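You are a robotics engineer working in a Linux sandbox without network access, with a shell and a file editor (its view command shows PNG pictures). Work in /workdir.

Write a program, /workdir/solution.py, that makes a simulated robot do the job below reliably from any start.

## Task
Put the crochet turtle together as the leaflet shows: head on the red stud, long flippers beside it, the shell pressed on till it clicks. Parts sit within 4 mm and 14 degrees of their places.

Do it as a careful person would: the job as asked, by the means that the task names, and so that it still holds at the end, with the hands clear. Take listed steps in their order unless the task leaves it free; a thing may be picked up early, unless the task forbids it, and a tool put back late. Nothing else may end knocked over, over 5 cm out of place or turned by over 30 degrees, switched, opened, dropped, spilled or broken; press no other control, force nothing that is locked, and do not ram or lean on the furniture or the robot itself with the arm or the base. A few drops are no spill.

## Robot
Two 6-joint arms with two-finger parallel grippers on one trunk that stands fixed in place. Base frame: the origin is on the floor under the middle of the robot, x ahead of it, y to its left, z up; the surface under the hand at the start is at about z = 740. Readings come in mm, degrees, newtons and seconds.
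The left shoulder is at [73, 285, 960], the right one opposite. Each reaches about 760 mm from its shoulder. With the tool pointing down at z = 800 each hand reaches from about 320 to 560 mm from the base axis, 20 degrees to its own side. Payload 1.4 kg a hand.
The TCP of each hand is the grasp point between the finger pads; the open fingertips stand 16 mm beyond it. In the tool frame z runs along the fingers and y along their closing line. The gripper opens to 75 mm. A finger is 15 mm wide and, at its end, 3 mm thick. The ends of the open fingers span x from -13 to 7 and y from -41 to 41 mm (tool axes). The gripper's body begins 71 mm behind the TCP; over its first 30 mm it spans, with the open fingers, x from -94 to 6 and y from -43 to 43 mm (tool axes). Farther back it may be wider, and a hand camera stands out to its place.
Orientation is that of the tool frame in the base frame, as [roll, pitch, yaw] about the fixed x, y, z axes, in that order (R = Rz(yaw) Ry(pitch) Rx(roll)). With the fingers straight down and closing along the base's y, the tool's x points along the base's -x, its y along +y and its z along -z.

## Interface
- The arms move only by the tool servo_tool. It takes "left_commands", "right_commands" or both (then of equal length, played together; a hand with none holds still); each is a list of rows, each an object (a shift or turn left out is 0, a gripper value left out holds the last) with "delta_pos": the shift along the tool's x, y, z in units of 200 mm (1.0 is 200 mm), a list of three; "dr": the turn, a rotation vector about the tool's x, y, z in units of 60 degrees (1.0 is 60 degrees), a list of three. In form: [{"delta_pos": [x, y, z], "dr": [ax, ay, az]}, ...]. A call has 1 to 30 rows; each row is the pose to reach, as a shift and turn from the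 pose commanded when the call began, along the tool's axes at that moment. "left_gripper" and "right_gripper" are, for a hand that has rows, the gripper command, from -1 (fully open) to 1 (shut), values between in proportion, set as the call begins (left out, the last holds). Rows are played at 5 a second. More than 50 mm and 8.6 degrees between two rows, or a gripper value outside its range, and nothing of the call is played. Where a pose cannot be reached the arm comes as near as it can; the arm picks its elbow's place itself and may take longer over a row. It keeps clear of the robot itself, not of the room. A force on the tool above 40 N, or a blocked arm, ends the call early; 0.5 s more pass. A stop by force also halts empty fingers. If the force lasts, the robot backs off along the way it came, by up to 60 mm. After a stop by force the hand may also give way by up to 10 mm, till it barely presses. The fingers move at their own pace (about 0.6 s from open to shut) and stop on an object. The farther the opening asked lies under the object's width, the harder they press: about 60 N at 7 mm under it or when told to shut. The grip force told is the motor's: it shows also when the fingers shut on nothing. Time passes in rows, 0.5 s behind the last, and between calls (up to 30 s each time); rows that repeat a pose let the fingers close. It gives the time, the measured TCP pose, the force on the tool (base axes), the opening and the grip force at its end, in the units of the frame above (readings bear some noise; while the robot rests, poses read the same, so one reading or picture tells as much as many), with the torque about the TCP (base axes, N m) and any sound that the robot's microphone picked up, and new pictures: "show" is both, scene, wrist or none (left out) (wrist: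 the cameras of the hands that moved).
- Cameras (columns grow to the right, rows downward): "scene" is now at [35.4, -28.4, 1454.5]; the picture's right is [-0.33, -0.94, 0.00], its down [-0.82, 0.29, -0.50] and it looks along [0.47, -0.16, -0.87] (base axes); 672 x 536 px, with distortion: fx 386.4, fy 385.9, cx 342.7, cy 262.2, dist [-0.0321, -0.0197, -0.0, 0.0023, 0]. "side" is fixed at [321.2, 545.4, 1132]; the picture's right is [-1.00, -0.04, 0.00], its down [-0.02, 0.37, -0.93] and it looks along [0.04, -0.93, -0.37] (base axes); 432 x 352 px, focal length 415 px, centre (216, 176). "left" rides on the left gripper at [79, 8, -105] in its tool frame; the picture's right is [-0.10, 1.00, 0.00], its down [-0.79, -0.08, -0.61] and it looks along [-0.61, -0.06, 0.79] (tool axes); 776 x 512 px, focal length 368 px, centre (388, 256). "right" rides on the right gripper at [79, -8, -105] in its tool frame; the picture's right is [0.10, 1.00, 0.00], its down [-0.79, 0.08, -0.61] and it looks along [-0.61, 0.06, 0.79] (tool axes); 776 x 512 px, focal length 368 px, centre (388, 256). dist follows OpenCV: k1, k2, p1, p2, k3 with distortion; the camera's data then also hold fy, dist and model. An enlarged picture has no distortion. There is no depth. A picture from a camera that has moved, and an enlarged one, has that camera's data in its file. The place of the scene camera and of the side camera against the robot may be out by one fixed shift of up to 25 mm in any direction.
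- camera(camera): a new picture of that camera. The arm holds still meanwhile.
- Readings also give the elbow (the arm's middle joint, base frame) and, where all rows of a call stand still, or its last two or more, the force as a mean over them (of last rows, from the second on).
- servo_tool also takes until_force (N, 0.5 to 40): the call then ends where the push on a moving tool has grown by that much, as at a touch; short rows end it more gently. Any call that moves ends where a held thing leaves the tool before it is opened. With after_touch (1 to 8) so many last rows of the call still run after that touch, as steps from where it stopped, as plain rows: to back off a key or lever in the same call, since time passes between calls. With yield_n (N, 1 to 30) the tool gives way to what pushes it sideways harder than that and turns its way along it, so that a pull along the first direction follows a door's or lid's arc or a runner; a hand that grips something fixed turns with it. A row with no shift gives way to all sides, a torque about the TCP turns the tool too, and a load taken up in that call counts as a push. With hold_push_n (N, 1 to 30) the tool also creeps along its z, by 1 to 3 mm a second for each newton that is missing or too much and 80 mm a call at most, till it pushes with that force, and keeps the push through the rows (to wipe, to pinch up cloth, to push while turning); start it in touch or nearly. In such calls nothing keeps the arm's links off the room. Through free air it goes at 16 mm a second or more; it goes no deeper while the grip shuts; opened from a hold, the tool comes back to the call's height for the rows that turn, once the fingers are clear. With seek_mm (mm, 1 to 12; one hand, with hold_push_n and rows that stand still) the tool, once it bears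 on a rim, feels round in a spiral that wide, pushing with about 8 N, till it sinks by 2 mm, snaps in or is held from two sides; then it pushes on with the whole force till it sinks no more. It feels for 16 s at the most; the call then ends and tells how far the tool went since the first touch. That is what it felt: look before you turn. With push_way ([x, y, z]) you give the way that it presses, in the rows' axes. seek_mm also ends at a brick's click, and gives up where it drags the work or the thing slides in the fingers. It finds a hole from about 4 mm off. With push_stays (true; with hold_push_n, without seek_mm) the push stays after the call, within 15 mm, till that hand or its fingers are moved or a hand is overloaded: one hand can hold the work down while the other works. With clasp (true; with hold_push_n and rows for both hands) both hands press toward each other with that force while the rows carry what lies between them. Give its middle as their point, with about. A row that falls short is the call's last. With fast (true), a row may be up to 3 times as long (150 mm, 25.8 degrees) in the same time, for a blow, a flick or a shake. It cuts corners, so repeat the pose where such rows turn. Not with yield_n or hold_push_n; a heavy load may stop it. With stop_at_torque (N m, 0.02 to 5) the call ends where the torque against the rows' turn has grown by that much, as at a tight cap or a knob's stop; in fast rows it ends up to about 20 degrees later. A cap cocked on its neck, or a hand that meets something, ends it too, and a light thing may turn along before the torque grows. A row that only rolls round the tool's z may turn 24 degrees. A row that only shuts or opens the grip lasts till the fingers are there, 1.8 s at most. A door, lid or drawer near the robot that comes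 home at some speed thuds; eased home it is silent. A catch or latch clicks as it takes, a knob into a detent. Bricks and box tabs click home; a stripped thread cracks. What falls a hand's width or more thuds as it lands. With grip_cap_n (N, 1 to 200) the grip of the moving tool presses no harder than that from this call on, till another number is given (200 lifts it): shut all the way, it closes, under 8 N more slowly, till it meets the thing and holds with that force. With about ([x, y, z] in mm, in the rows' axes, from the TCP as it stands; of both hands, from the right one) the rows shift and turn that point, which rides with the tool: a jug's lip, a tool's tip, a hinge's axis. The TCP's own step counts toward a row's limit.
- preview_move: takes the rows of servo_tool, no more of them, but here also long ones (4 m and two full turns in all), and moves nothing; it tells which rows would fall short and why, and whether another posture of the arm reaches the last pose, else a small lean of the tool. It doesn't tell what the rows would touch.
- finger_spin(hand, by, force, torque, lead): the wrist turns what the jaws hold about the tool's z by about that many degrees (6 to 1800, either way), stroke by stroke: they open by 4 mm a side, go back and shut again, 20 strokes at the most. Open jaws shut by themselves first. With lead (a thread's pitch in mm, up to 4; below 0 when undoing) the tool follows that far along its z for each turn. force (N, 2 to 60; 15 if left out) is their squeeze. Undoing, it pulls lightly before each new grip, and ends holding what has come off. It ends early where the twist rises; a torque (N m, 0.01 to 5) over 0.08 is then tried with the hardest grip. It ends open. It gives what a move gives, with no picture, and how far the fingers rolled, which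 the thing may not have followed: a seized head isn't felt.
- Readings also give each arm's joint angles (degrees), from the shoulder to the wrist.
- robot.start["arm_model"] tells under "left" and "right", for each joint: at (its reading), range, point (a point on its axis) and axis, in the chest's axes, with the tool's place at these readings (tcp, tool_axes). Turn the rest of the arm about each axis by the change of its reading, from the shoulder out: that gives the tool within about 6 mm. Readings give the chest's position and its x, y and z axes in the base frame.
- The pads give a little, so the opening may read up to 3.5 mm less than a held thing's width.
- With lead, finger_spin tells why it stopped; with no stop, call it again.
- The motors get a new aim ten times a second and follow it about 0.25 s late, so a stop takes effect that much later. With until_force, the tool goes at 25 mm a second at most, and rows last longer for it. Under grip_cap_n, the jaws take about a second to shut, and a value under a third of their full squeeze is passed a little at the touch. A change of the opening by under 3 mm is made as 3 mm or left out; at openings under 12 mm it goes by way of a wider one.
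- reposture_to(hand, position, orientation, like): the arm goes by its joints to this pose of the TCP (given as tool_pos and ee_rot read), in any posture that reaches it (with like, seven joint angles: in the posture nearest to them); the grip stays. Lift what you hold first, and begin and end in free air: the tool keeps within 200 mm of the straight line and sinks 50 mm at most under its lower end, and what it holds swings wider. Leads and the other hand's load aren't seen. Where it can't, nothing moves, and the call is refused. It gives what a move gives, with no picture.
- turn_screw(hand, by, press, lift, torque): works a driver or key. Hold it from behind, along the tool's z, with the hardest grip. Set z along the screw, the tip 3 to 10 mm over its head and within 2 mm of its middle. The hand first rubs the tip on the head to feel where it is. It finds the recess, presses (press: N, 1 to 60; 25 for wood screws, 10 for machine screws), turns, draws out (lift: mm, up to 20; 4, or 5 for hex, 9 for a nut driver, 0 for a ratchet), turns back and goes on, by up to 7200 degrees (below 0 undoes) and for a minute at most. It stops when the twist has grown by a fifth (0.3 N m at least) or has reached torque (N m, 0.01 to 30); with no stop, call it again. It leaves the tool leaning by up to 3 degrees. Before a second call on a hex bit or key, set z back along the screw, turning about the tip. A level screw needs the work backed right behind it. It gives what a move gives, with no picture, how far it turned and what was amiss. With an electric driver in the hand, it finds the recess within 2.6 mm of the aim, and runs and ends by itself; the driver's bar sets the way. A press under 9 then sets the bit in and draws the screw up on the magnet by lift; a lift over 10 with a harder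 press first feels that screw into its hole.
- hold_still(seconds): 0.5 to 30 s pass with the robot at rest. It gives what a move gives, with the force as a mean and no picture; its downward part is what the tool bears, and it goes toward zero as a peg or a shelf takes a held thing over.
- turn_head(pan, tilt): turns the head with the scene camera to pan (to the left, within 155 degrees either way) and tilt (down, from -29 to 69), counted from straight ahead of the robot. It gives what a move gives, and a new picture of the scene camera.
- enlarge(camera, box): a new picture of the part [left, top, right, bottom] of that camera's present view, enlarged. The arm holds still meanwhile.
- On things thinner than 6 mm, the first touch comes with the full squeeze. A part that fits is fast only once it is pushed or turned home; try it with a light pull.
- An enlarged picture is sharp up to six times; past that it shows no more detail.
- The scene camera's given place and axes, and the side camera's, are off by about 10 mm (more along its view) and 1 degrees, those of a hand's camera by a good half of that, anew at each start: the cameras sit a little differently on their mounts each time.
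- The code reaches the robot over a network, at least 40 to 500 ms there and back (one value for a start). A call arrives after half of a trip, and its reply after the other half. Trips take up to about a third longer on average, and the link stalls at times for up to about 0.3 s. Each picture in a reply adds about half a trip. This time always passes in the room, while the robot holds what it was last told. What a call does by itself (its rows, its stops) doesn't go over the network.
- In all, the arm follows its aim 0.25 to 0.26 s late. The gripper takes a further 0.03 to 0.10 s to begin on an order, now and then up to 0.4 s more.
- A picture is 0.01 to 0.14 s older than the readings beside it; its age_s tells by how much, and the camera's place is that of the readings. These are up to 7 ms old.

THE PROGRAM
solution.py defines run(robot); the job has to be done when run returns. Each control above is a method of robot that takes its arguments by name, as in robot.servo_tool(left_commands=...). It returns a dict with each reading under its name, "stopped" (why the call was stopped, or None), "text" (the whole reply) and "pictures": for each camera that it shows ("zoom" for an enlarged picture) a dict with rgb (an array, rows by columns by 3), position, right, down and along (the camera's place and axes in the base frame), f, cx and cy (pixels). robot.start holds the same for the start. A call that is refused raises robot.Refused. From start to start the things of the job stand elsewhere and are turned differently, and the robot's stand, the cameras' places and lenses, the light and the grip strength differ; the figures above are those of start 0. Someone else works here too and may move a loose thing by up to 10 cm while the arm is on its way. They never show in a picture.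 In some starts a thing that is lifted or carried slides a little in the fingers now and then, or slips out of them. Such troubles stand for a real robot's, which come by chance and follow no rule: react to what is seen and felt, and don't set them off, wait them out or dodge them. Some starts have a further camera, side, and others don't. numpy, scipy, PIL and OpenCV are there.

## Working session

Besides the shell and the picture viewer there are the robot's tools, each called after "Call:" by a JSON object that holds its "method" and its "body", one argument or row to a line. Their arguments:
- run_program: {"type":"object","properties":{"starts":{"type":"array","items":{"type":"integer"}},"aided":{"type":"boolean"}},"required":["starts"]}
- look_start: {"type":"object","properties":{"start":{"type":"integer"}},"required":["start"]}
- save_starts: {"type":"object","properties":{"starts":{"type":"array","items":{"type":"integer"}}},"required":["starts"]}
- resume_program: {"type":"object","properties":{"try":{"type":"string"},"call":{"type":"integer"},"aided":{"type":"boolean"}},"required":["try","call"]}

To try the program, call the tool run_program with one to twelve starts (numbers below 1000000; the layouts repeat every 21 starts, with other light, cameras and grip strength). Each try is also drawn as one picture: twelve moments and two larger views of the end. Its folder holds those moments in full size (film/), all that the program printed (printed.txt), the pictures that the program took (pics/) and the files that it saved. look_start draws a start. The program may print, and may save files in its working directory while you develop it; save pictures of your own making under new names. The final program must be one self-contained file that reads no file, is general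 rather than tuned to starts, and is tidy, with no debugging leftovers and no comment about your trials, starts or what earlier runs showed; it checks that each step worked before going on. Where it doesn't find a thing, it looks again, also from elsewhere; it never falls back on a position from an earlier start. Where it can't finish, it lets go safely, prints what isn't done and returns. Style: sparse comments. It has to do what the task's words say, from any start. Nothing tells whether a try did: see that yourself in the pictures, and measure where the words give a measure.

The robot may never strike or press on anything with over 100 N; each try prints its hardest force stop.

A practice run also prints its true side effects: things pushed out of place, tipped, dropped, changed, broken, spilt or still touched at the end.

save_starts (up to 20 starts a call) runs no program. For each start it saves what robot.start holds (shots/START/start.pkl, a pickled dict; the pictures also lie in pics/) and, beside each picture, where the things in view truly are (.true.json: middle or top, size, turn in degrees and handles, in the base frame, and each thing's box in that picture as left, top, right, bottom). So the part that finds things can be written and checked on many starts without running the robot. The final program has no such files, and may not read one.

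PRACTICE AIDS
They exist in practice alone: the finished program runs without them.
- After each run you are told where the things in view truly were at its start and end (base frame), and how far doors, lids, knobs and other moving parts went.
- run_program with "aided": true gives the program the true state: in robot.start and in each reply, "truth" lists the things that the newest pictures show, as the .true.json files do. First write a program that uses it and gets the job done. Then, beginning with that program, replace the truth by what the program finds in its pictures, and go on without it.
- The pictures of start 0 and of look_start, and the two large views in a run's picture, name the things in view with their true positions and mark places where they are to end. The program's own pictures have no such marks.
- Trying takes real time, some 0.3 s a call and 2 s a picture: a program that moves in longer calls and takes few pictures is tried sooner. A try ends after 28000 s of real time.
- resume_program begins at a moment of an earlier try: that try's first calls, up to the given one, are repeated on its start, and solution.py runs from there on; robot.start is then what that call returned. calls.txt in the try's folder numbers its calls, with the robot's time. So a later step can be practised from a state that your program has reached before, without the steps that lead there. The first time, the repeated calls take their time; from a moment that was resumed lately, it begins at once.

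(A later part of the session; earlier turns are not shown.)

```bash
cd /workdir; ls; ls src dev runs; cat src/a_shapes.py
```

```text
dev
pics
runs
shots
solution.py
src
start0
v
dev:
belly.json
belly.pkl
cal.py
cal2.py
e1.py
e2.py
e3.py
finger.json
fitfing.py
fitshape.py
geo.py
head.json
head.pkl
hyst.py
kin.py
long.json
long.pkl
rec.py
shapes.py
shell.json
shell.pkl
short.json
short.pkl
tail.json
tail.pkl
util.py
x0.py

runs:
002_start3
003_start3
004_start12
004_start16
004_start5
005_start12

src:
a_shapes.py
b_vision.py
c_hand.py
"""Assembles the crochet turtle: head, long flippers, short flippers, tail, shell.

The head camera surveys the table. Every grasp and every fit is steered by a hand
camera, in whose pictures the outlines of small 3D models are matched.
Lengths are in mm, angles in degrees, poses are 4 x 4 matrices.
"""
import cv2
import numpy as np
from numpy.linalg import inv, norm
from scipy.spatial import ConvexHull
from scipy.spatial.transform import Rotation

TABLE = 740.0
FLOOR, STUD_TOP, STUD_RING, RIM_TOP = 10.2, 21.1, 40.0, 22.1
SEATS = [("head", 0), ("long", 54), ("long", -54), ("short", 130), ("short", -130), ("tail", 180)]


class Trouble(Exception):
    pass


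# Geometry

def frame(R=None, p=(0, 0, 0)):
    T = np.eye(4)
    T[:3, :3] = np.eye(3) if R is None else R
    T[:3, 3] = p
    return T


def rot(v):
    return cv2.Rodrigues(np.radians(np.asarray(v, float)))[0]


def rotvec(T):
    return Rotation.from_matrix(T[:3, :3]).as_rotvec(degrees=True)


def shift(x=0, y=0, z=0):
    return frame(None, (x, y, z))


def turn(x=0, y=0, z=0):
    return frame(rot([x, y, z]))


def flat(x, y, yaw, z=TABLE):
    return frame(rot([0, 0, yaw]), (x, y, z))


def apply(T, points):
    return np.asarray(points) @ T[:3, :3].T + T[:3, 3]


def yaw_of(T):
    return np.degrees(np.arctan2(T[1, 0], T[0, 0]))


def tilt_of(T):
    return np.degrees(np.arccos(np.clip(T[2, 2], -1, 1)))


def wrap(angle):
    return (angle + 180) % 360 - 180


def level(T):
    return flat(T[0, 3], T[1, 3], yaw_of(T))


# Models: sets of convex pieces. A tint is log brightness, log green/red, log blue/green.

TINTS = dict(wood=(-0.5, -0.42, -0.62), green=(-0.8, 0.35, -1.3), red=(-0.8, -1.7, 0.0),
             grey=(0.0, -0.1, -0.15), white=(0.05, -0.1, -0.15), top=(0.3, -0.1, -0.15),
             hole=(-0.5, -0.15, -0.2), cream=(0.0, -0.17, -0.38), red_hole=(-1.1, -1.5, -0.1),
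             teal=(-1.1, 1.0, -0.15), yellow=(-0.4, -0.4, -1.4), pink=(-0.6, -1.7, 0.7),
             dark=(-3.5, -0.1, -0.1))
TINT_NAMES, TINT_TABLE = list(TINTS), np.array(list(TINTS.values()))


class Model:
    def __init__(self, pieces):
        self.tints = [TINT_NAMES.index(tint) for tint, _ in pieces]
        self.corners = [points for _, points in pieces]
        self.planes = [np.unique(ConvexHull(v).equations.round(6), axis=0) for v in self.corners]


def lathe(profile, x=0, y=0, n=20, arc=None):
    a = np.radians(np.linspace(*arc, n) if arc else np.arange(n) * 360 / n)
    return np.concatenate([np.c_[x + r * np.cos(a), y + r * np.sin(a), np.full(n, z)] for r, z in profile])


def disc(r, z, x=0, y=0, n=20):
    return lathe([(r, z - 0.3), (r, z + 0.03)], x, y, n)


def bar(x0, x1, half, z0, z1):
    return np.array([(x, y, z) for x in (x0, x1) for y in (-half, half) for z in (z0, z1)], float)


def seat_pose(angle):
    return turn(z=angle) @ shift(x=STUD_RING)


def belly_model():
    pieces = [("cream", lathe([(55.7, 0), (60, 2.8), (60, FLOOR - 0.05)], n=48)), ("grey", disc(52, FLOOR, n=48)),
              ("white", lathe([(10.5, FLOOR), (10.5, 23)])), ("white", lathe([(5.2, 23), (5.2, 33), (3.8, 35)])),
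              ("top", disc(3.8, 35))]
    rim = [(51.9, FLOOR), (51.9, 20.1), (54.3, RIM_TOP), (58.1, RIM_TOP), (60, 20.1), (60, FLOOR - 0.1)]
    angles = sorted(angle % 360 for _, angle in SEATS)
    for angle, following in zip(angles, angles[1:] + [360]):
        x, y = seat_pose(angle)[:2, 3]
        r = 4.0 if angle else 4.8
        pieces.append(("white" if angle else "red", lathe([(r, FLOOR), (r, 18.5), (r - 1.2, STUD_TOP)], x, y)))
        if angle:
            pieces.append(("top", disc(r - 1.15, STUD_TOP, x, y)))
        ends = np.linspace(angle + 9.35, following - 9.35, 5)
        pieces += [("cream", lathe(rim, n=3, arc=arc)) for arc in zip(ends, ends[1:])]
    return Model(pieces)


def limb_model(end, half, high, middle, power, blunt, taper, red=False):
    """The origin lies on the table under the eyelet, with x towards the crocheted body."""
    u = -np.cos(np.linspace(0.06, np.pi - 0.06, 21))[:, None]
    a = np.radians(np.arange(0, 360, 18))
    girth = (1 - abs(u) ** power) ** (1 / blunt) * (1 + taper * u - 0.03 * u * u)
    x = 23.2 + (u + 1) / 2 * (end - 23.2) + 0 * a
    body = np.stack([x, half * girth * np.cos(a), np.maximum(middle + high * girth * np.sin(a), 0)], -1)
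    outer, inner, top, tint = (9.5, 5.45, 16.7, "red") if red else (8.6, 4.38, 17.1, "white")
    pieces = [("green", body.reshape(-1, 3)), (tint, lathe([(outer, 10.9), (outer, top)], n=28)),
              (tint, bar(inner + 1, 31.8, 6.2 if red else 6.5, 10.9, top)),
              ("red_hole" if red else "hole", disc(inner, top + 0.05))]
    if not red:
        pieces += [("top", disc(outer + 0.01, top, n=28)), ("top", bar(inner + 1, 31.81, 6.51, top - 0.3, top + 0.03))]
    return Model(pieces)


def shell_model():
    dome = [(60.3, 0), (60.3, 3.8), (58.7, 11), (52.9, 21.2), (43.7, 26.9), (30.4, 33.5), (9, 39.4)]
    pieces = [("teal", lathe(dome, n=48)), ("pink", lathe([(11.4, 38.5), (13.9, 43.8), (14.3, 54.8), (9, 60.6)]))]
    for r, z in (60.1, 3.8), (45.9, 25.6):
        cord = [(r + 2.4 * np.cos(b), z + 2.4 * np.sin(b)) for b in np.radians(np.arange(0, 360, 45))]
        pieces += [("yellow", lathe(cord, n=3, arc=(a, a + 20))) for a in range(0, 360, 20)]
    return Model(pieces)


def finger_sections(opening):
    sections = [(-6.2, 6.0, 0.1, 2.7, 12.5), (-28, 5.8, 0.8, 7.5, -13.5), (-51.5, 6.3, 2.4, 23.9, -53.6)]
    one = np.array([[(back, inner, z), (front, inner, z), (front, outer, z), (back + 5, outer, z)]
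                    for back, front, inner, outer, z in sections]) + [0, opening / 2, 0]
    return one, one * [1, -1, 1]


def finger_model(opening):
    return Model([("dark", f[i:i + 2].reshape(-1, 3)) for f in finger_sections(opening) for i in (0, 1)])


MODELS = dict(belly=belly_model(), shell=shell_model(),
              head=limb_model(72.6, 21.1, 22.9, 14.8, 1.89, 3.26, 0, red=True),
              long=limb_model(88.7, 15.75, 11.5, 7.9, 2.23, 3.25, -0.15),
              short=limb_model(62.8, 15.25, 12.2, 8.2, 2.07, 2.99, 0),
              tail=limb_model(65.0, 9.1, 7.95, 8.0, 2.13, 3.22, -0.53))
```

```bash
cd /workdir; cat src/b_vision.py; cat src/c_hand.py
```

```text
# Matching models to pictures

class View:
    def __init__(self, picture, pose):
        self.pose, self.back = pose, inv(pose)
        self.f, self.centre = picture["f"], np.array([picture["cx"], picture["cy"]]) - 0.5
        self.size = np.array(picture["rgb"].shape[1::-1])
        rgb = cv2.GaussianBlur(picture["rgb"].astype(np.float32), (0, 0), 1.0) + 4
        self.tint = np.log(np.dstack([rgb.mean(2), rgb[..., 1] / rgb[..., 0], rgb[..., 2] / rgb[..., 1]]))

    def project(self, T, points):
        P = apply(self.back @ T, points)
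        return P[..., :2] / np.maximum(P[..., 2:], 1) * self.f + self.centre, P[..., 2]

    def inside(self, pixels):
        return ((pixels > 4) & (pixels < self.size - 5)).all(-1)

    def sample(self, pixels):
        pixels = pixels.astype(np.float32)
        return cv2.remap(self.tint, pixels[..., 0], pixels[..., 1], cv2.INTER_LINEAR, borderMode=cv2.BORDER_REPLICATE)

    def cast(self, things, pixels):
        """Depth and tint of the nearest piece at each pixel."""
        depth, seen = np.full(len(pixels), 1e9), np.zeros(len(pixels), int)
        rays = np.c_[(pixels - self.centre) / self.f, np.ones(len(pixels))]
        for model, T in things:
            eye = inv(T) @ self.pose
            for corners, planes, tint in zip(model.corners, model.planes, model.tints):
                q = self.project(T, corners)[0]
                i = np.flatnonzero(((pixels >= q.min(0)) & (pixels <= q.max(0))).all(1))
                if len(i):
                    slope = rays[i] @ eye[:3, :3].T @ planes[:, :3].T
                    t = -(planes @ eye[:, 3]) / (slope + 1e-12)
                    near, far = np.where(slope < 0, t, 0).max(1), np.where(slope >= 0, t, 1e9).min(1)
                    hit = (near < far) & (near < depth[i])
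                    depth[i[hit]], seen[i[hit]] = near[hit], tint
        return depth, seen

    def outline(self, model, T, others):
        """Visible edge points of a model, their normals in the picture and the change of tint across them."""
        found = []
        for corners, tint in zip(model.corners, model.tints):
            q, depth = self.project(T, corners)
            a = cv2.convexHull(q.astype(np.float32), returnPoints=False)[:, 0]
            b = np.roll(a, -1)
            side = q[b] - q[a]
            length = norm(side, axis=1) + 1e-9
            run = np.r_[0, np.cumsum(length)]
            count = int(np.clip(run[-1] * depth.mean() / self.f / 1.2, 0, 400)) + 4
            s = (np.arange(count) + 0.5) / count * run[-1]
            i = np.searchsorted(run, s) - 1
            t = ((s - run[i]) / length[i])[:, None]
            found.append(np.c_[corners[a[i]] * (1 - t) + corners[b[i]] * t,
                               side[i, ::-1] * [1, -1] / length[i, None], np.full(count, tint)])
        found = np.concatenate(found)
        found = found[self.inside(self.project(T, found[:, :3])[0])]
        points, normals, own = found[:, :3], found[:, 3:5], found[:, 5]
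        q, depth = self.project(T, points)
        nudge = normals * 0.45 * self.f / depth[:, None]
        behind, seen = self.cast([(model, T), *others], np.r_[q - nudge, q + nudge])
        inner, outer = seen.reshape(2, -1)
        change = TINT_TABLE[inner] - TINT_TABLE[outer]
        keep = (inner == own) & (norm(change, axis=1) > 0.1) & (behind[len(q):] > depth - 1)
        keep &= outer != TINT_NAMES.index("dark")
        return points[keep], normals[keep], change[keep]

    def edges(self, T, points, normals, change, reach):
        """The best matching edge within reach of each point, and how clear it is."""
        q, depth = self.project(T, points)
        scale = self.f / depth.mean()
        pitch = max(0.5, reach * scale / 24)
        k = int(reach * scale / pitch) + 4
        s = np.arange(-k, k + 1) * pitch
        line = q[:, None] + normals[:, None] * s[:, None]
        aside = normals[:, None, ::-1] * [1, -1] * 0.35 * scale
        profile = (self.sample(line) + self.sample(line + aside) + self.sample(line - aside)) / 3
        coloured = norm(change[:, 1:], axis=1) > 0.15
        change = change * np.where(coloured[:, None], [0.15, 1, 1], [1, 0.3, 0.3])
        p = np.einsum("nsc,nc->ns", profile, change / (change ** 2).sum(1)[:, None])
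        d, s = p[:, :-4] + p[:, 1:-3] - p[:, 3:-1] - p[:, 4:], s[2:-2]
        i, j = np.arange(len(d)), np.argmax(d[:, 1:-1] * (1 - 0.4 * (s[1:-1] / s[-1]) ** 2), 1) + 1
        a, b, c = d[i, j - 1], d[i, j], d[i, j + 1]
        at = s[j] + pitch * np.clip(0.5 * (a - c) / np.minimum(a - 2 * b + c, -1e-6), -0.5, 0.5)
        return q + normals * at[:, None], (b >= np.maximum(a, c)) * np.clip(3 * b - 0.2, 0, 1)

    def fit(self, model, T, reaches=(3, 2, 1.2, 0.8), slack=(20, 20, 20, 5, 5, 20), others=()):
        """Refines a pose; the score is the share of the outline that lies on edges."""
        first, prior = T, 1 / np.array(slack, float) ** 2
        for reach in reaches:
            points, normals, change = self.outline(model, T, others)
            if len(points) < 40:
                return first, 0.0
            goal, clear = self.edges(T, points, normals, change, reach)
            for step in range(6):
                q, depth = self.project(T, points)
                mm = depth.mean() / self.f
                miss = ((goal - q) * normals).sum(1) * mm
                pull = np.c_[normals * self.f, -(normals * (q - self.centre)).sum(1)] / depth[:, None]
                pull = pull @ (self.back @ T)[:3, :3] * mm
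                J = np.c_[pull, np.radians(np.cross(points, pull))]
                spread = reach * max(0.15, 0.6 ** (step + 1))
                weight = clear / (1 + (miss / spread) ** 2) ** 2 / spread ** 2 / 6
                home = inv(T) @ first
                x = np.linalg.solve(J.T @ (J * weight[:, None]) + np.diag(prior),
                                    J.T @ (weight * miss) + prior * np.r_[home[:3, 3], rotvec(home)])
                T = T @ frame(rot(x[3:]), x[:3])
        return T, float(np.mean(clear * (abs(miss) < max(0.4, 0.8 * mm))))

    def search(self, model, T, good, others=(), hop=10, slack=(40, 40, 6, 1, 1, 8), final=(20, 20, 20, 2, 2, 20)):
        """As fit, for a guess that may be well off."""
        best = T, 0.0
        for x, y in (0, 0), (hop, 0), (-hop, 0), (0, hop), (0, -hop):
            rough, _ = self.fit(model, shift(x, y) @ T, (12, 8, 5), slack, others)
            best = max(best, self.fit(model, rough, (4, 2.5, 1.5, 0.9), final, others),
                       key=lambda found: found[1])
            if best[1] > good:
                break
        return best


def told_pose(picture):
    axes = np.c_[picture["right"], picture["down"], picture["along"]]
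    return frame(Rotation.from_matrix(axes).as_matrix(), picture["position"])


def zoom(robot, camera, whole, points):
    """An enlarged picture that takes in the given points (camera axes) as far as the view allows."""
    size = np.array(whole["rgb"].shape[1::-1])
    q = points[:, :2] / np.maximum(points[:, 2:], 20) * whole["f"] + [whole["cx"], whole["cy"]]
    q = np.clip(q, 0, size)
    half = size / 2 * np.clip((np.ptp(q, axis=0) / size).max(), 0.17, 1)
    middle = np.clip((q.min(0) + q.max(0)) / 2, half, size - half)
    box = [int(round(v)) for v in np.r_[middle - half, middle + half]]
    return robot.enlarge(camera=camera, box=box)["pictures"]["zoom"]


class Calibration:
    """A Kalman filter for the joint offsets of both arms and the head camera's mounting.

    Things lie level on the table and stay put, so each sighting tells something about the observer.
    """
    OBSERVERS = dict(left=slice(0, 6), right=slice(6, 12), scene=slice(12, 18))

    def __init__(self):
        self.x = np.zeros(18)
        self.cov = np.diag(np.array([0.7, 1, 1, 1.8, 1.8, 3] * 2 + [18, 18, 18, 1, 1, 1]) ** 2)
        self.marks = {}

    def offsets(self, observer):
        return self.x[self.OBSERVERS[observer]]

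    def forget(self, name):
        self.marks.pop(name, None)

    def mark(self, name, T):
        self.marks[name] = np.arange(3) + len(self.x)
        self.x = np.r_[self.x, T[:2, 3], yaw_of(T)]
        self.cov = np.pad(self.cov, (0, 3))
        self.cov[-3:, -3:] = np.eye(3) * 1e4

    def update(self, observer, name, T, J, noise):
        """J tells how the observer's offsets shift and turn the sighted pose T."""
        for _ in range(2):
            if name not in self.marks:
                self.mark(name, T)
            x, y, yaw = self.x[self.marks[name]]
            miss = np.r_[x - T[0, 3], y - T[1, 3], TABLE - T[2, 3], np.degrees([T[1, 2], -T[0, 2]]),
                         wrap(yaw - yaw_of(T))]
            H = np.zeros((6, len(self.x)))
            H[:, self.OBSERVERS[observer]] = J
            H[[0, 1, 5], self.marks[name]] = -1
            S = H @ self.cov @ H.T + np.diag(np.square(noise))
            if miss @ np.linalg.solve(S, miss) < 25:
                gain = self.cov @ H.T @ inv(S)
                self.x, self.cov = self.x + gain @ miss, self.cov - gain @ S @ gain.T
                return
            self.forget(name)


# The arms

class Hand:
    """One arm. Its poses are true ones: readings corrected by the calibration."""

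    def __init__(self, robot, name, calibration):
        self.robot, self.name, self.calibration = robot, name, calibration
        arm = robot.start["arm_model"][name]
        joints = [i for i, (low, high) in enumerate(arm["range"]) if high > low]
        point, tool = np.array(arm["point"])[joints], np.array(arm["tool_axes"])
        wrist = point[5] + tool[2] * ((point[4] - point[5]) @ tool[2])
        self.base = np.r_[point[0, :2], point[1, 2]] + robot.start["chest position"]
        self.reach_out = norm((point[1] - point[0])[:2])
        self.links = norm(point[2] - point[1]), norm(point[3] - point[2]), norm(wrist - point[3])
        self.tip = tool @ (arm["tcp"] - wrist) * [1, 0, 1]
        self.note(robot.start)
        self.aim = self.read
        # Limits in the geometric angles of joints(); the elbow keeps off its stretched pose.
        spare = np.array(arm["range"])[joints] - np.array(arm["at"])[joints, None]
        self.limits = self.joints(self.read)[:, None] + spare
        self.limits[0], self.limits[4], self.limits[5] = (-110, 110), (-85, 85), arm["range"][joints[5]]
        self.limits[2, 0] = 10
        self.whole = robot.start["pictures"][name]
        self.mount = inv(self.read) @ told_pose(self.whole)
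        self.calibrated = False

    def note(self, reply):
        R = Rotation.from_euler("xyz", reply[self.name + "_ee_rot"], degrees=True).as_matrix()
        self.read = frame(R, reply[self.name + "_tool_pos"])
        self.opening = reply[self.name + "_opening"]

    def wrist(self, T):
        return T[..., :3, 3] - T[..., :3, :3] @ self.tip - self.base

    def joints(self, T):
        """Inverse kinematics for a pose or a stack of poses."""
        w, x, z = self.wrist(T), T[..., :3, 0], T[..., :3, 2]
        swing = np.arctan2(w[..., 1], w[..., 0])
        c, s = np.cos(swing), np.sin(swing)
        pitch = np.arctan2(z[..., 0] * c + z[..., 1] * s, z[..., 2]) % (2 * np.pi)
        side = np.arcsin(z[..., 0] * s - z[..., 1] * c)
        hinge = np.stack([np.cos(pitch) * c, np.cos(pitch) * s, -np.sin(pitch)], -1)
        roll = np.arctan2((np.cross(hinge, x) * z).sum(-1), (hinge * x).sum(-1))
        upper, fore, last = self.links
        r = np.hypot(w[..., 0], w[..., 1]) - self.reach_out - last * np.sin(pitch)
        h = w[..., 2] - last * np.cos(pitch)
        elbow = np.arccos(np.clip((r * r + h * h - upper ** 2 - fore ** 2) / (2 * upper * fore), -1, 1))
        shoulder = np.arctan2(r, h) - np.arctan2(fore * np.sin(elbow), upper + fore * np.cos(elbow))
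        return np.degrees(np.stack([swing, shoulder, elbow, pitch - shoulder - elbow, side, roll], -1))

    def chain(self, q):
        """The tool's pose, and a point and the direction of each joint's axis."""
        steps = [self.base, (self.reach_out, 0, 0), *[(0, 0, link) for link in self.links], (0, 0, 0)]
        T, points, axes = np.eye(4), [], []
        for step, axis, angle in zip(steps, (2, 1, 1, 1, 0, 2), q):
            T = T @ frame(rot(np.eye(3)[axis] * angle), step)
            points.append(T[:3, 3])
            axes.append(T[:3, axis])
        return T @ shift(*self.tip), np.array(points), np.array(axes)

    def corrected(self, T, sign=1):
        q = self.joints(T)
        return self.chain(q + sign * self.calibration.offsets(self.name))[0] @ inv(self.chain(q)[0]) @ T

    @property
    def pose(self):
        return self.corrected(self.read)

    def spare(self, T):
        """Degrees left to the nearest joint limit."""
        q = self.joints(T)
        read = q - self.calibration.offsets(self.name)
        left = np.minimum(read - self.limits[:, 0], self.limits[:, 1] - read)
        left[..., 2] = np.minimum(left[..., 2], q[..., 2] - self.limits[2, 0]) / 2
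        return left.min(-1)

    def play(self, poses, opening=None, **options):
        """Plays poses, given as the robot reads them."""
        if opening is not None:
            options[self.name + "_gripper"] = float(np.clip(1 - opening / 37.5, -1, 1))
        steps = [inv(self.aim) @ T for T in poses]
        rows = [dict(delta_pos=(T[:3, 3] / 200).tolist(), dr=(rotvec(T) / 60).tolist()) for T in steps]
        reply = self.robot.servo_tool(**{self.name + "_commands": rows}, **options)
        self.note(reply)
        self.aim = self.read if reply["stopped"] else poses[-1]
        return reply

    def between(self, a, b, pace):
        """Rows from a to b, with the wrist on an arc round the shoulder."""
        qa, qb, wa, wb = self.joints(a), self.joints(b), self.wrist(a), self.wrist(b)
        angle = max(abs(qb - qa)[[0, 5]].sum(), norm(rotvec(inv(a) @ b)))
        count = int(max((norm(wb - wa) + 1.5 * angle) / pace, angle / 7.5)) + 1
        rows = []
        for t in np.arange(1, count) / count:
            q = qa + t * (qb - qa)
            R = self.chain(q)[0][:3, :3]
            r = (1 - t) * norm(wa[:2]) + t * norm(wb[:2])
            w = np.array([r * np.cos(np.radians(q[0])), r * np.sin(np.radians(q[0])), wa[2] + t * (wb[2] - wa[2])])
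            rows.append(frame(R, self.base + w + R @ self.tip))
        return rows + [b]

    def go(self, *targets, pace=30, opening=None):
        rows = [self.aim]
        for T in targets:
            rows += self.between(rows[-1], self.corrected(T, -1), pace)
        rows = rows[1:] + rows[-1:]
        for i in range(0, len(rows), 22):
            reply = self.play(rows[i:i + 22], opening)
            if reply["stopped"]:
                raise Trouble(f"the {self.name} arm was stopped: {reply['stopped']}")

    def nudge(self, T, point, gain=1.0, pace=4, **options):
        """Moves the aim by what a point of the tool lacks to its place in T."""
        want = self.corrected(T, -1)
        twist = rotvec(want @ inv(self.read))
        here = apply(self.read, point)
        R = rot(twist * (norm(twist) > 0.8))
        goal = frame(R, here - R @ here + gain * (apply(want, point) - here)) @ self.aim
        return self.play(self.between(self.aim, goal, pace) + [goal], **options)

    def settle(self, T, point=(0, 0, 0), within=(1, 1), tries=6):
        """Works against the joints' friction till a point of the tool is in place, across and in height."""
        for attempt in range(tries + 1):
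            miss = apply(T, point) - apply(self.pose, point)
            if norm(miss[:2]) < within[0] and abs(miss[2]) < within[1] and norm(rotvec(inv(T) @ self.pose)) < 1.2:
                return True
            if norm(miss) > 25:
                break
            if attempt < tries:
                self.nudge(T, point, 0.8)
        return False

    def grip(self, opening, rows=3, **options):
        return self.play([self.aim] * rows, opening, **options)

    def look(self, points):
        camera = self.pose @ self.mount
        return View(zoom(self.robot, self.name, self.whole, apply(inv(camera), points)), camera)

    def fingers(self):
        return finger_model(self.opening), self.pose

    def calibrate(self):
        """Finds where the camera sits from the outline of the open fingers."""
        view = self.look(apply(self.pose, bar(-40, 15, 70, -30, 25)))
        T, score = view.search(*self.fingers(), 0.6, hop=7, slack=(7, 7, 7, 0.4, 0.4, 0.4), final=(7, 7, 7, 0.4, 0.4, 0.4))
        if score > 0.5:
            self.mount, self.calibrated = inv(T) @ view.pose, True
        return score

    def learn(self, name, T, noise):
        """Feeds a sighting to the calibration and returns it as it reads afterwards."""
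        relative = inv(self.pose) @ T
        _, points, axes = self.chain(self.joints(self.pose))
        J = np.c_[np.radians(np.cross(axes, T[:3, 3] - points)), axes].T
        self.calibration.update(self.name, name, T, J, noise)
        return self.pose @ relative
```

```bash
cd /workdir; cat dev/e3.py; cat dev/rec.py; cat dev/util.py; ls runs/005_start12; cat runs/005_start12/printed.txt
```

```text
np.set_printoptions(suppress=True,linewidth=170,precision=1)
DOWN=turn(y=180)
GR=dict(head=(47,42,9),long=(47,31,3),short=(43,30,3),tail=(35,20,2.5),belly=(0,21,13),shell=(0,28,42))
def grasp(kind,pitch=0):
    x,w,z=GR[kind]; return shift(x,0,z)@turn(y=pitch)@DOWN@shift(z=-12.5)
def six(T): return np.r_[T[:3,3],rotvec(T)]
def tpose(t):
    k={'turtle belly':'belly','turtle head':'head','turtle tail':'tail','long flipper':'long','short flipper':'short','turtle shell':'shell'}.get(t['name'])
    if not k: return None
    d=dict(head=31.7,long=40.3,short=27.3,tail=28.4).get(k,0)
    return k,flat(*t['centre'][:2],t['yaw'])@shift(-d)
def region(k,T,m=12): return apply(T,bar(-60-m,60+m,60+m,0,30) if k in('belly','shell') else bar(-10-m,dict(head=73,long=89).get(k,65)+m,18+m,0,25))
def sight(h,k,T,name,rough=True,others=()):
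    v=h.look(region(k,T,25 if rough else 8)); o=[h.fingers(),*others]
    W,sc=v.search(MODELS[k],T,.55,o) if rough else v.fit(MODELS[k],T,slack=(20,20,20,2,2,20),others=o)
    d=six(inv(T)@W); W=h.learn(name,W,(1,1,1,.4,.4,.5) if k=='belly' else (1,1,1,1.5,1.5,1 if k!='shell' else 500))
    print('sight',k,round(sc,2),d,'->',W[:3,3],'offs',h.calibration.offsets(h.name)); return W
def high(T,z=860): return shift(z=z-T[2,3])@T
def pick(h,k,T,name,yaw=0,cap=200):
    G=turn(z=yaw)@grasp(k); w=GR[k][1]
    h.go(high(h.pose),high(T@G),shift(z=60)@T@G,opening=75)
    T0=T; T=sight(h,k,T,name)
    if k=='shell': T=flat(*T[:2,3],yaw_of(T0),T[2,3])
    h.go(shift(z=25)@T@G,opening=w+16); T=sight(h,k,T,name,False)
    h.go(shift(z=3)@T@G,pace=8); print(h.settle(T@G,within=(1.2,.8)),six(inv(T@G)@h.pose))
    o=h.grip(0,6,grip_cap_n=cap); print('grip',h.opening,o[h.name+'_finger_force'],six(inv(T@G)@h.pose))
    held=inv(h.pose)@T
    h.go(shift(z=30)@h.pose,pace=8)
    v=h.look(region(k,h.pose@held)); W,sc=v.fit(MODELS[k],h.pose@held,(5,3,2,1.2,.8),slack=(20,20,20,8,8,20),others=[h.fingers()])
    print('in hand',round(sc,2),six(inv(h.pose@held)@W),h.opening); return inv(h.pose)@W
def insert(h,k,held,B,ang,seated):
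    S=seat_pose(ang)
    def see(B,held,rough=False):
        v=h.look(np.r_[apply(B@S,bar(-55,25,62,5,20)),region(k,h.pose@held,4)])
        o=[h.fingers()]+[(MODELS[a],B@seat_pose(b)) for a,b in seated]
        B,sb=v.fit(MODELS['belly'],B,(8,5,3,2,1.2,.8) if rough else (2.5,1.5,.8),others=o+[(MODELS[k],h.pose@held)])
        W,sc=v.fit(MODELS[k],h.pose@held,(2.5,1.5,.8),(3,3,3,3,3,3),others=o+[(MODELS['belly'],B)])
        print('  see %.2f %.2f'%(sb,sc),'rel',six(inv(B@S@shift(z=14))@W@shift(z=14)),'slid',six(inv(h.pose@held)@W)); return B,inv(h.pose)@W
    tgt=lambda z:B@S@shift(z=z)@inv(held)
    h.go(high(h.pose),high(tgt(0)),tgt(35)); B,held=see(B,held,True); B=h.learn('belly',B,(1,1,1,.4,.4,.5))
    h.go(tgt(16),pace=8)
    for i in range(3):
        eye=apply(held,[0,0,14]); t=h.robot.n
        ok=h.settle(tgt(14),eye,(.5,1.5),8); print('  settle',ok,h.robot.n-t); B,held=see(B,held)
        if norm((inv(B@S)@h.pose@held@shift(z=14))[:2,3])<.7: break
    h.nudge(tgt(5),eye,pace=2); B,held=see(B,held)
    h.nudge(tgt(0),eye,pace=2); B,held=see(B,held)
    h.settle(tgt(0),eye,(1,1),2)
    h.grip(GR[k][1]+12,3); B,held=see(B,held); W=h.pose@held
    h.go(shift(z=45)@h.pose,pace=10); B,_=see(B,inv(h.pose)@W)
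    return B
def run(robot):
    C=Calibration(); L,R=Hand(robot,'left',C),Hand(robot,'right',C)
    print(R.limits,R.links,R.tip,R.base, six(inv(R.chain(R.joints(R.read))[0])@R.read))
    print(L.calibrate(),R.calibrate(),R.mount[:3,3])
    TH=[x for x in map(tpose,robot.start['truth']) if x]; P=lambda k,i=0:[t for n,t in TH if n==k][i]
    L.go(shift(330,300,1130)@turn(y=-50)@DOWN)
    B=P('belly'); 
    R.go(high(flat(420,-60,30)@DOWN)); B=sight(R,'belly',B,'belly')
    held=pick(R,'belly',B,'belly',yaw=60-yaw_of(B))
    B=flat(420,-80,-40); C.forget('belly')
    R.go(shift(z=30)@B@inv(held)); R.go(B@inv(held),pace=6); R.settle(B@inv(held)); R.grip(40); R.go(shift(z=60)@R.pose,pace=10); B=sight(R,'belly',B,'belly',False)
    held=pick(R,'head',P('head'),'head'); B=insert(R,'head',held,B,0,[])
    held=pick(R,'long',P('long',1),'long',cap=25); B=insert(R,'long',held,B,54,[('head',0)])
    print([ (t['name'],t['centre'],t['yaw'],t['tilt']) for t in robot.camera(camera='scene')['truth'] if tpose(t)])
    R.go(high(R.pose),high(flat(330,-100,0)@DOWN),opening=0); R.go(flat(310,-90,0,775)@DOWN); B=sight(R,'belly',B,'belly',False)
    o=R.play(R.between(R.aim,shift(z=-35)@R.aim,3),until_force=8); print('touch',o['stopped'],R.pose[:3,3],o['right_ft_force'])
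    B=sight(R,'belly',B,'belly',False); print('tcp over table',(inv(B)@R.pose)[2,3])
    R.go(high(R.pose),opening=75)
    for z in (760,800,860,950):
        print(z,robot.preview_move(right_commands=[dict(delta_pos=((inv(R.aim)@flat(x,-100,0,z)@DOWN)[:3,3]/200).tolist(),dr=(rotvec(inv(R.aim)@DOWN)/60).tolist()) for x in range(290,170,-10)])['text'][:500])

import pickle as _pk
class Recorder:
    def __init__(s, robot):
        s._r = robot; s.start = robot.start; s.Refused = robot.Refused; s.n = 0
        s.f = open('log.pkl', 'wb'); s.put('start', {}, robot.start)
    def put(s, name, kw, o):
        d = dict(o); d['pictures'] = {}
        for c, p in (o.get('pictures') or {}).items():
            q = dict(p); q['jpg'] = cv2.imencode('.jpg', q.pop('rgb')[..., ::-1], [1, 97])[1]; d['pictures'][c] = q
        _pk.dump((s.n, name, kw, d), s.f); s.f.flush(); s.n += 1
    def __getattr__(s, name):
        def call(**kw):
            o = getattr(s._r, name)(**kw); s.put(name, kw, o); return o
        return call
_run = run
def run(robot):
    _run(Recorder(robot))
import pickle, cv2, numpy as np, glob
def load(run,st='*'):
    p=glob.glob(f'/workdir/runs/{int(run):03d}_start{st}/log.pkl')[0]; out=[]
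    with open(p,'rb') as f:
        while True:
            try: out.append(pickle.load(f))
            except EOFError: break
    return out
def pic(o,c=None):
    if c is None: c=list(o['pictures'])[0]
    p=dict(o['pictures'][c]); p['rgb']=cv2.imdecode(p.pop('jpg'),1)[...,::-1].copy(); return p
def sheet(ims,path,cols=4,w=388,labels=None):
    out=[]
    for i,im in enumerate(ims):
        h=int(w*512/776); a=cv2.resize(np.ascontiguousarray(im[...,::-1]),(w,h),interpolation=cv2.INTER_AREA)
        if labels: cv2.putText(a,str(labels[i]),(3,14),0,.5,(0,255,255),1)
        out.append(a)
    while len(out)%cols: out.append(np.zeros_like(out[0]))
    cv2.imwrite(path,np.vstack([np.hstack(out[i:i+cols]) for i in range(0,len(out),cols)]))
calls.txt
film
film.png
log.pkl
pics
printed.txt
solution.py
[[-110.   110. ]
 [ -88.1  117.9]
 [  10.   161.4]
 [ -74.3  101.7]
 [ -85.    85. ]
 [-118.   118. ]] (np.float64(263.967308581953), np.float64(252.19918715174322), np.float64(73.92516325318272)) [ 44.   -0.  166.4] [  60.  -300.   960.1] [ 0.  0.  0.  0.  0. -0.]
0.7410829667428026 0.6111708504917437 [  79.2   -4.9 -103.2]
sight belly 0.79 [-1.8  2.6  3.5  1.3 -1.3  1.6] -> [405.4 -43.1 740.2] offs [-0.   0.4  0.3  0.3 -1.5  0. ]
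sight belly 0.79 [-0.6  0.6  0.5  0.1  0.1 -0. ] -> [404.8 -42.  740.3] offs [ 0.   0.4  0.3  0.3 -1.5  0.7]
sight belly 0.78 [ 0.1 -0.1 -0.2  0.1  0.1  0.1] -> [404.6 -42.3 740.1] offs [ 0.   0.5  0.3  0.3 -1.5  0.7]
True [-0.9 -0.1  0.4  0.1 -0.2  0.1]
grip 20.6 53.1 [-0.3  0.3  1.2 -0.1 -0.3  0.3]
in hand 0.77 [ 0.2 -0.7  0.4 -0.   0.2 -0.1] 20.6
sight belly 0.82 [-1.1  1.5  0.6  0.1  0.1 -0. ] -> [420.1 -78.3 740.5] offs [ 0.   0.4  0.4  0.3 -1.5  0.7]
sight head 0.69 [-2.1  5.4  1.8 -0.3  0.9 -0. ] -> [ 217.  -252.3  740.8] offs [ 0.   0.1  1.1 -0.1 -1.5  0.4]
sight head 0.65 [-1.9  0.6  2.3 -0.4  1.3  0.4] -> [ 214.3 -253.9  742.6] offs [ 0.  -0.2  1.5 -0.4 -1.6  0. ]
True [-0.6  0.1 -0.5 -0.2 -0.  -0. ]
grip 41.0 53.3 [-0.  -0.1 -0.2 -0.2 -0.1  0.1]
in hand 0.65 [-1.1 -0.1  0.9 -0.2  0.8 -0.1] 41.0
  see 0.76 0.69 rel [ 0.1  2.6 40.7 -0.3  0.4 -0.1] slid [-0.  -0.4  0.2 -0.7  0.2  0.2]
  settle True 1
  see 0.80 0.50 rel [ 1.3  0.6 13.9  0.2 -0.1 -0.4] slid [ 0.7  0.2 -0.8  0.  -0.2 -0.3]
  settle True 6
  see 0.81 0.46 rel [ 1.4 -1.  13.  -0.4 -0.2 -0.1] slid [ 0.3 -0.  -0.5 -0.2 -0.2 -0.1]
  settle False 8
  see 0.80 0.48 rel [ 0.8  1.  14.7 -0.6 -0.2 -0.2] slid [-0.  -0.1  0.1 -0.3  0.1 -0.2]
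  see 0.81 0.50 rel [ 1.2  1.7 12.9 -0.3 -0.4 -0.3] slid [ 0.1  0.1 -0.2  0.1 -0.1 -0. ]
  see 0.77 0.50 rel [ 1.2  1.5 12.9  0.7  0.8 -0.4] slid [-0.2 -0.   0.7  0.1  0.7  0. ]
  see 0.71 0.09 rel [ 0.1  0.6 -8.7 -0.2 -0.6  0.3] slid [ 0.3  0.2  0.4  0.1 -0.2 -0.1]
  see 0.70 0.04 rel [-1.7  0.7 -9.1 -0.3 -0.5  0.3] slid [-0.2  0.  -0.1  0.   0.  -0. ]
sight long 0.87 [-6.9 -7.8  0.2  0.3  0.9  0.4] -> [ 329.5 -219.2  740.2] offs [-0.  -0.3  1.7 -0.4 -1.7  0.5]
sight long 0.88 [-1.9 -0.8 -0.  -0.   0.   0.3] -> [ 328.3 -217.6  740.2] offs [-0.  -0.3  1.7 -0.4 -1.7  0.5]
True [-0.1  0.1 -0.4 -0.2 -0.6  0.1]
grip 31.0 20.6 [ 0.8 -0.7  0.7 -0.  -0.3 -0.1]
in hand 0.8 [ 0.1 -0.7  0.3 -0.1 -0.1 -0.2] 31.0
  see 0.17 0.73 rel [-19.  -18.  108.1   1.3  -3.  -10.8] slid [-0.1 -0.2  0.2 -0.7  0.2  0.2]
  settle False 0
  see 0.64 0.73 rel [-19.8 -20.7  81.1  -0.1  -2.   -8. ] slid [ 0.1  0.2 -0.1  0.6 -0.1 -0.1]
  settle False 0
  see 0.68 0.79 rel [-17.3 -20.2  80.9  -0.8  -0.6  -7.4] slid [-0.1 -0.1  0.1 -0.5  0.1 -0. ]
  settle False 0
  see 0.72 0.76 rel [-17.3 -20.1  80.9  -1.   -0.6  -7.3] slid [ 0.  -0.1 -0.  -0.2 -0.   0.1]
Traceback (most recent call last):
  File "solution.py", line 590, in run
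    _run(Recorder(robot))
    ~~~~^^^^^^^^^^^^^^^^^
  File "solution.py", line 565, in run
    held=pick(R,'long',P('long',1),'long',cap=25); B=insert(R,'long',held,B,54,[('head',0)])
                                                     ~~~~~~^^^^^^^^^^^^^^^^^^^^^^^^^^^^^^^^^
  File "solution.py", line 547, in insert
    h.nudge(tgt(5),eye,pace=2); B,held=see(B,held)
    ~~~~~~~^^^^^^^^^^^^^^^^^^^
  File "solution.py", line 462, in nudge
    return self.play(self.between(self.aim, goal, pace) + [goal], **options)
           ~~~~~~~~~^^^^^^^^^^^^^^^^^^^^^^^^^^^^^^^^^^^^^^^^^^^^^^^^^^^^^^^^
  File "solution.py", line 426, in play
    reply = self.robot.servo_tool(**{self.name + "_commands": rows}, **options)
  File "solution.py", line 586, in call
    o = getattr(s._r, name)(**kw); s.put(name, kw, o); return o
Refused: the rows must be a list of 1 to 30 entries
```

```bash
cd /workdir; cat runs/005_start12/calls.txt | cut -c1-200 | head -120; ls runs/005_start12/pics | head -80
```

```text
1 0.1 s enlarge
2 0.3 s enlarge
3 3.0 s servo_tool
4 5.2 s servo_tool
5 5.3 s enlarge
6 8.0 s servo_tool
7 8.2 s enlarge
8 9.7 s servo_tool
9 9.7 s enlarge
10 11.3 s servo_tool
11 12.5 s servo_tool
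12 13.5 s servo_tool
13 14.4 s servo_tool
14 16.4 s servo_tool
15 18.2 s servo_tool
16 18.3 s enlarge
17 20.3 s servo_tool
18 22.2 s servo_tool
19 23.2 s servo_tool
20 24.2 s servo_tool
21 25.2 s servo_tool
22 26.6 s servo_tool
23 28.8 s servo_tool
24 28.9 s enlarge
25 32.6 s servo_tool
26 32.7 s enlarge
27 34.0 s servo_tool
28 34.0 s enlarge
29 35.7 s servo_tool
30 36.9 s servo_tool
31 37.9 s servo_tool
32 39.9 s servo_tool
33 41.6 s servo_tool
34 41.7 s enlarge
35 46.2 s servo_tool
36 46.2 s enlarge
37 47.8 s servo_tool
38 49.0 s servo_tool
39 49.1 s enlarge
40 50.2 s servo_tool
41 51.2 s servo_tool
42 52.1 s servo_tool
43 53.3 s servo_tool
44 54.3 s servo_tool
45 55.3 s servo_tool
46 55.4 s enlarge
47 56.5 s servo_tool
48 57.5 s servo_tool
49 58.4 s servo_tool
50 59.4 s servo_tool
51 60.4 s servo_tool
52 61.4 s servo_tool
53 62.4 s servo_tool
54 63.3 s servo_tool
55 63.4 s enlarge
56 65.3 s servo_tool
57 65.4 s enlarge
58 67.7 s servo_tool
59 67.8 s enlarge
60 69.3 s servo_tool
61 70.7 s servo_tool
62 71.7 s servo_tool
63 71.8 s enlarge
64 73.7 s servo_tool
65 73.8 s enlarge
66 77.5 s servo_tool
67 77.6 s enlarge
68 78.9 s servo_tool
69 79.0 s enlarge
70 80.5 s servo_tool
71 81.5 s servo_tool
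72 84.2 s servo_tool
73 85.8 s servo_tool
74 85.9 s enlarge
75 90.0 s servo_tool
76 90.1 s enlarge
77 92.1 s servo_tool
78 92.2 s enlarge
79 92.4 s enlarge
80 92.7 s enlarge
000_left.json
000_left.png
000_right.json
000_right.png
000_scene.json
000_scene.png
000_side.json
000_side.png
001_zoom.json
001_zoom.png
002_zoom.json
002_zoom.png
006_zoom.json
006_zoom.png
008_zoom.json
008_zoom.png
010_zoom.json
010_zoom.png
019_zoom.json
019_zoom.png
029_zoom.json
029_zoom.png
031_zoom.json
031_zoom.png
034_zoom.json
034_zoom.png
041_zoom.json
041_zoom.png
044_zoom.json
044_zoom.png
047_zoom.json
047_zoom.png
055_zoom.json
055_zoom.png
066_zoom.json
066_zoom.png
068_zoom.json
068_zoom.png
071_zoom.json
071_zoom.png
075_zoom.json
075_zoom.png
078_zoom.json
078_zoom.png
080_zoom.json
080_zoom.png
083_zoom.json
083_zoom.png
089_zoom.json
089_zoom.png
092_zoom.json
092_zoom.png
094_zoom.json
094_zoom.png
095_zoom.json
095_zoom.png
096_zoom.json
096_zoom.png
```

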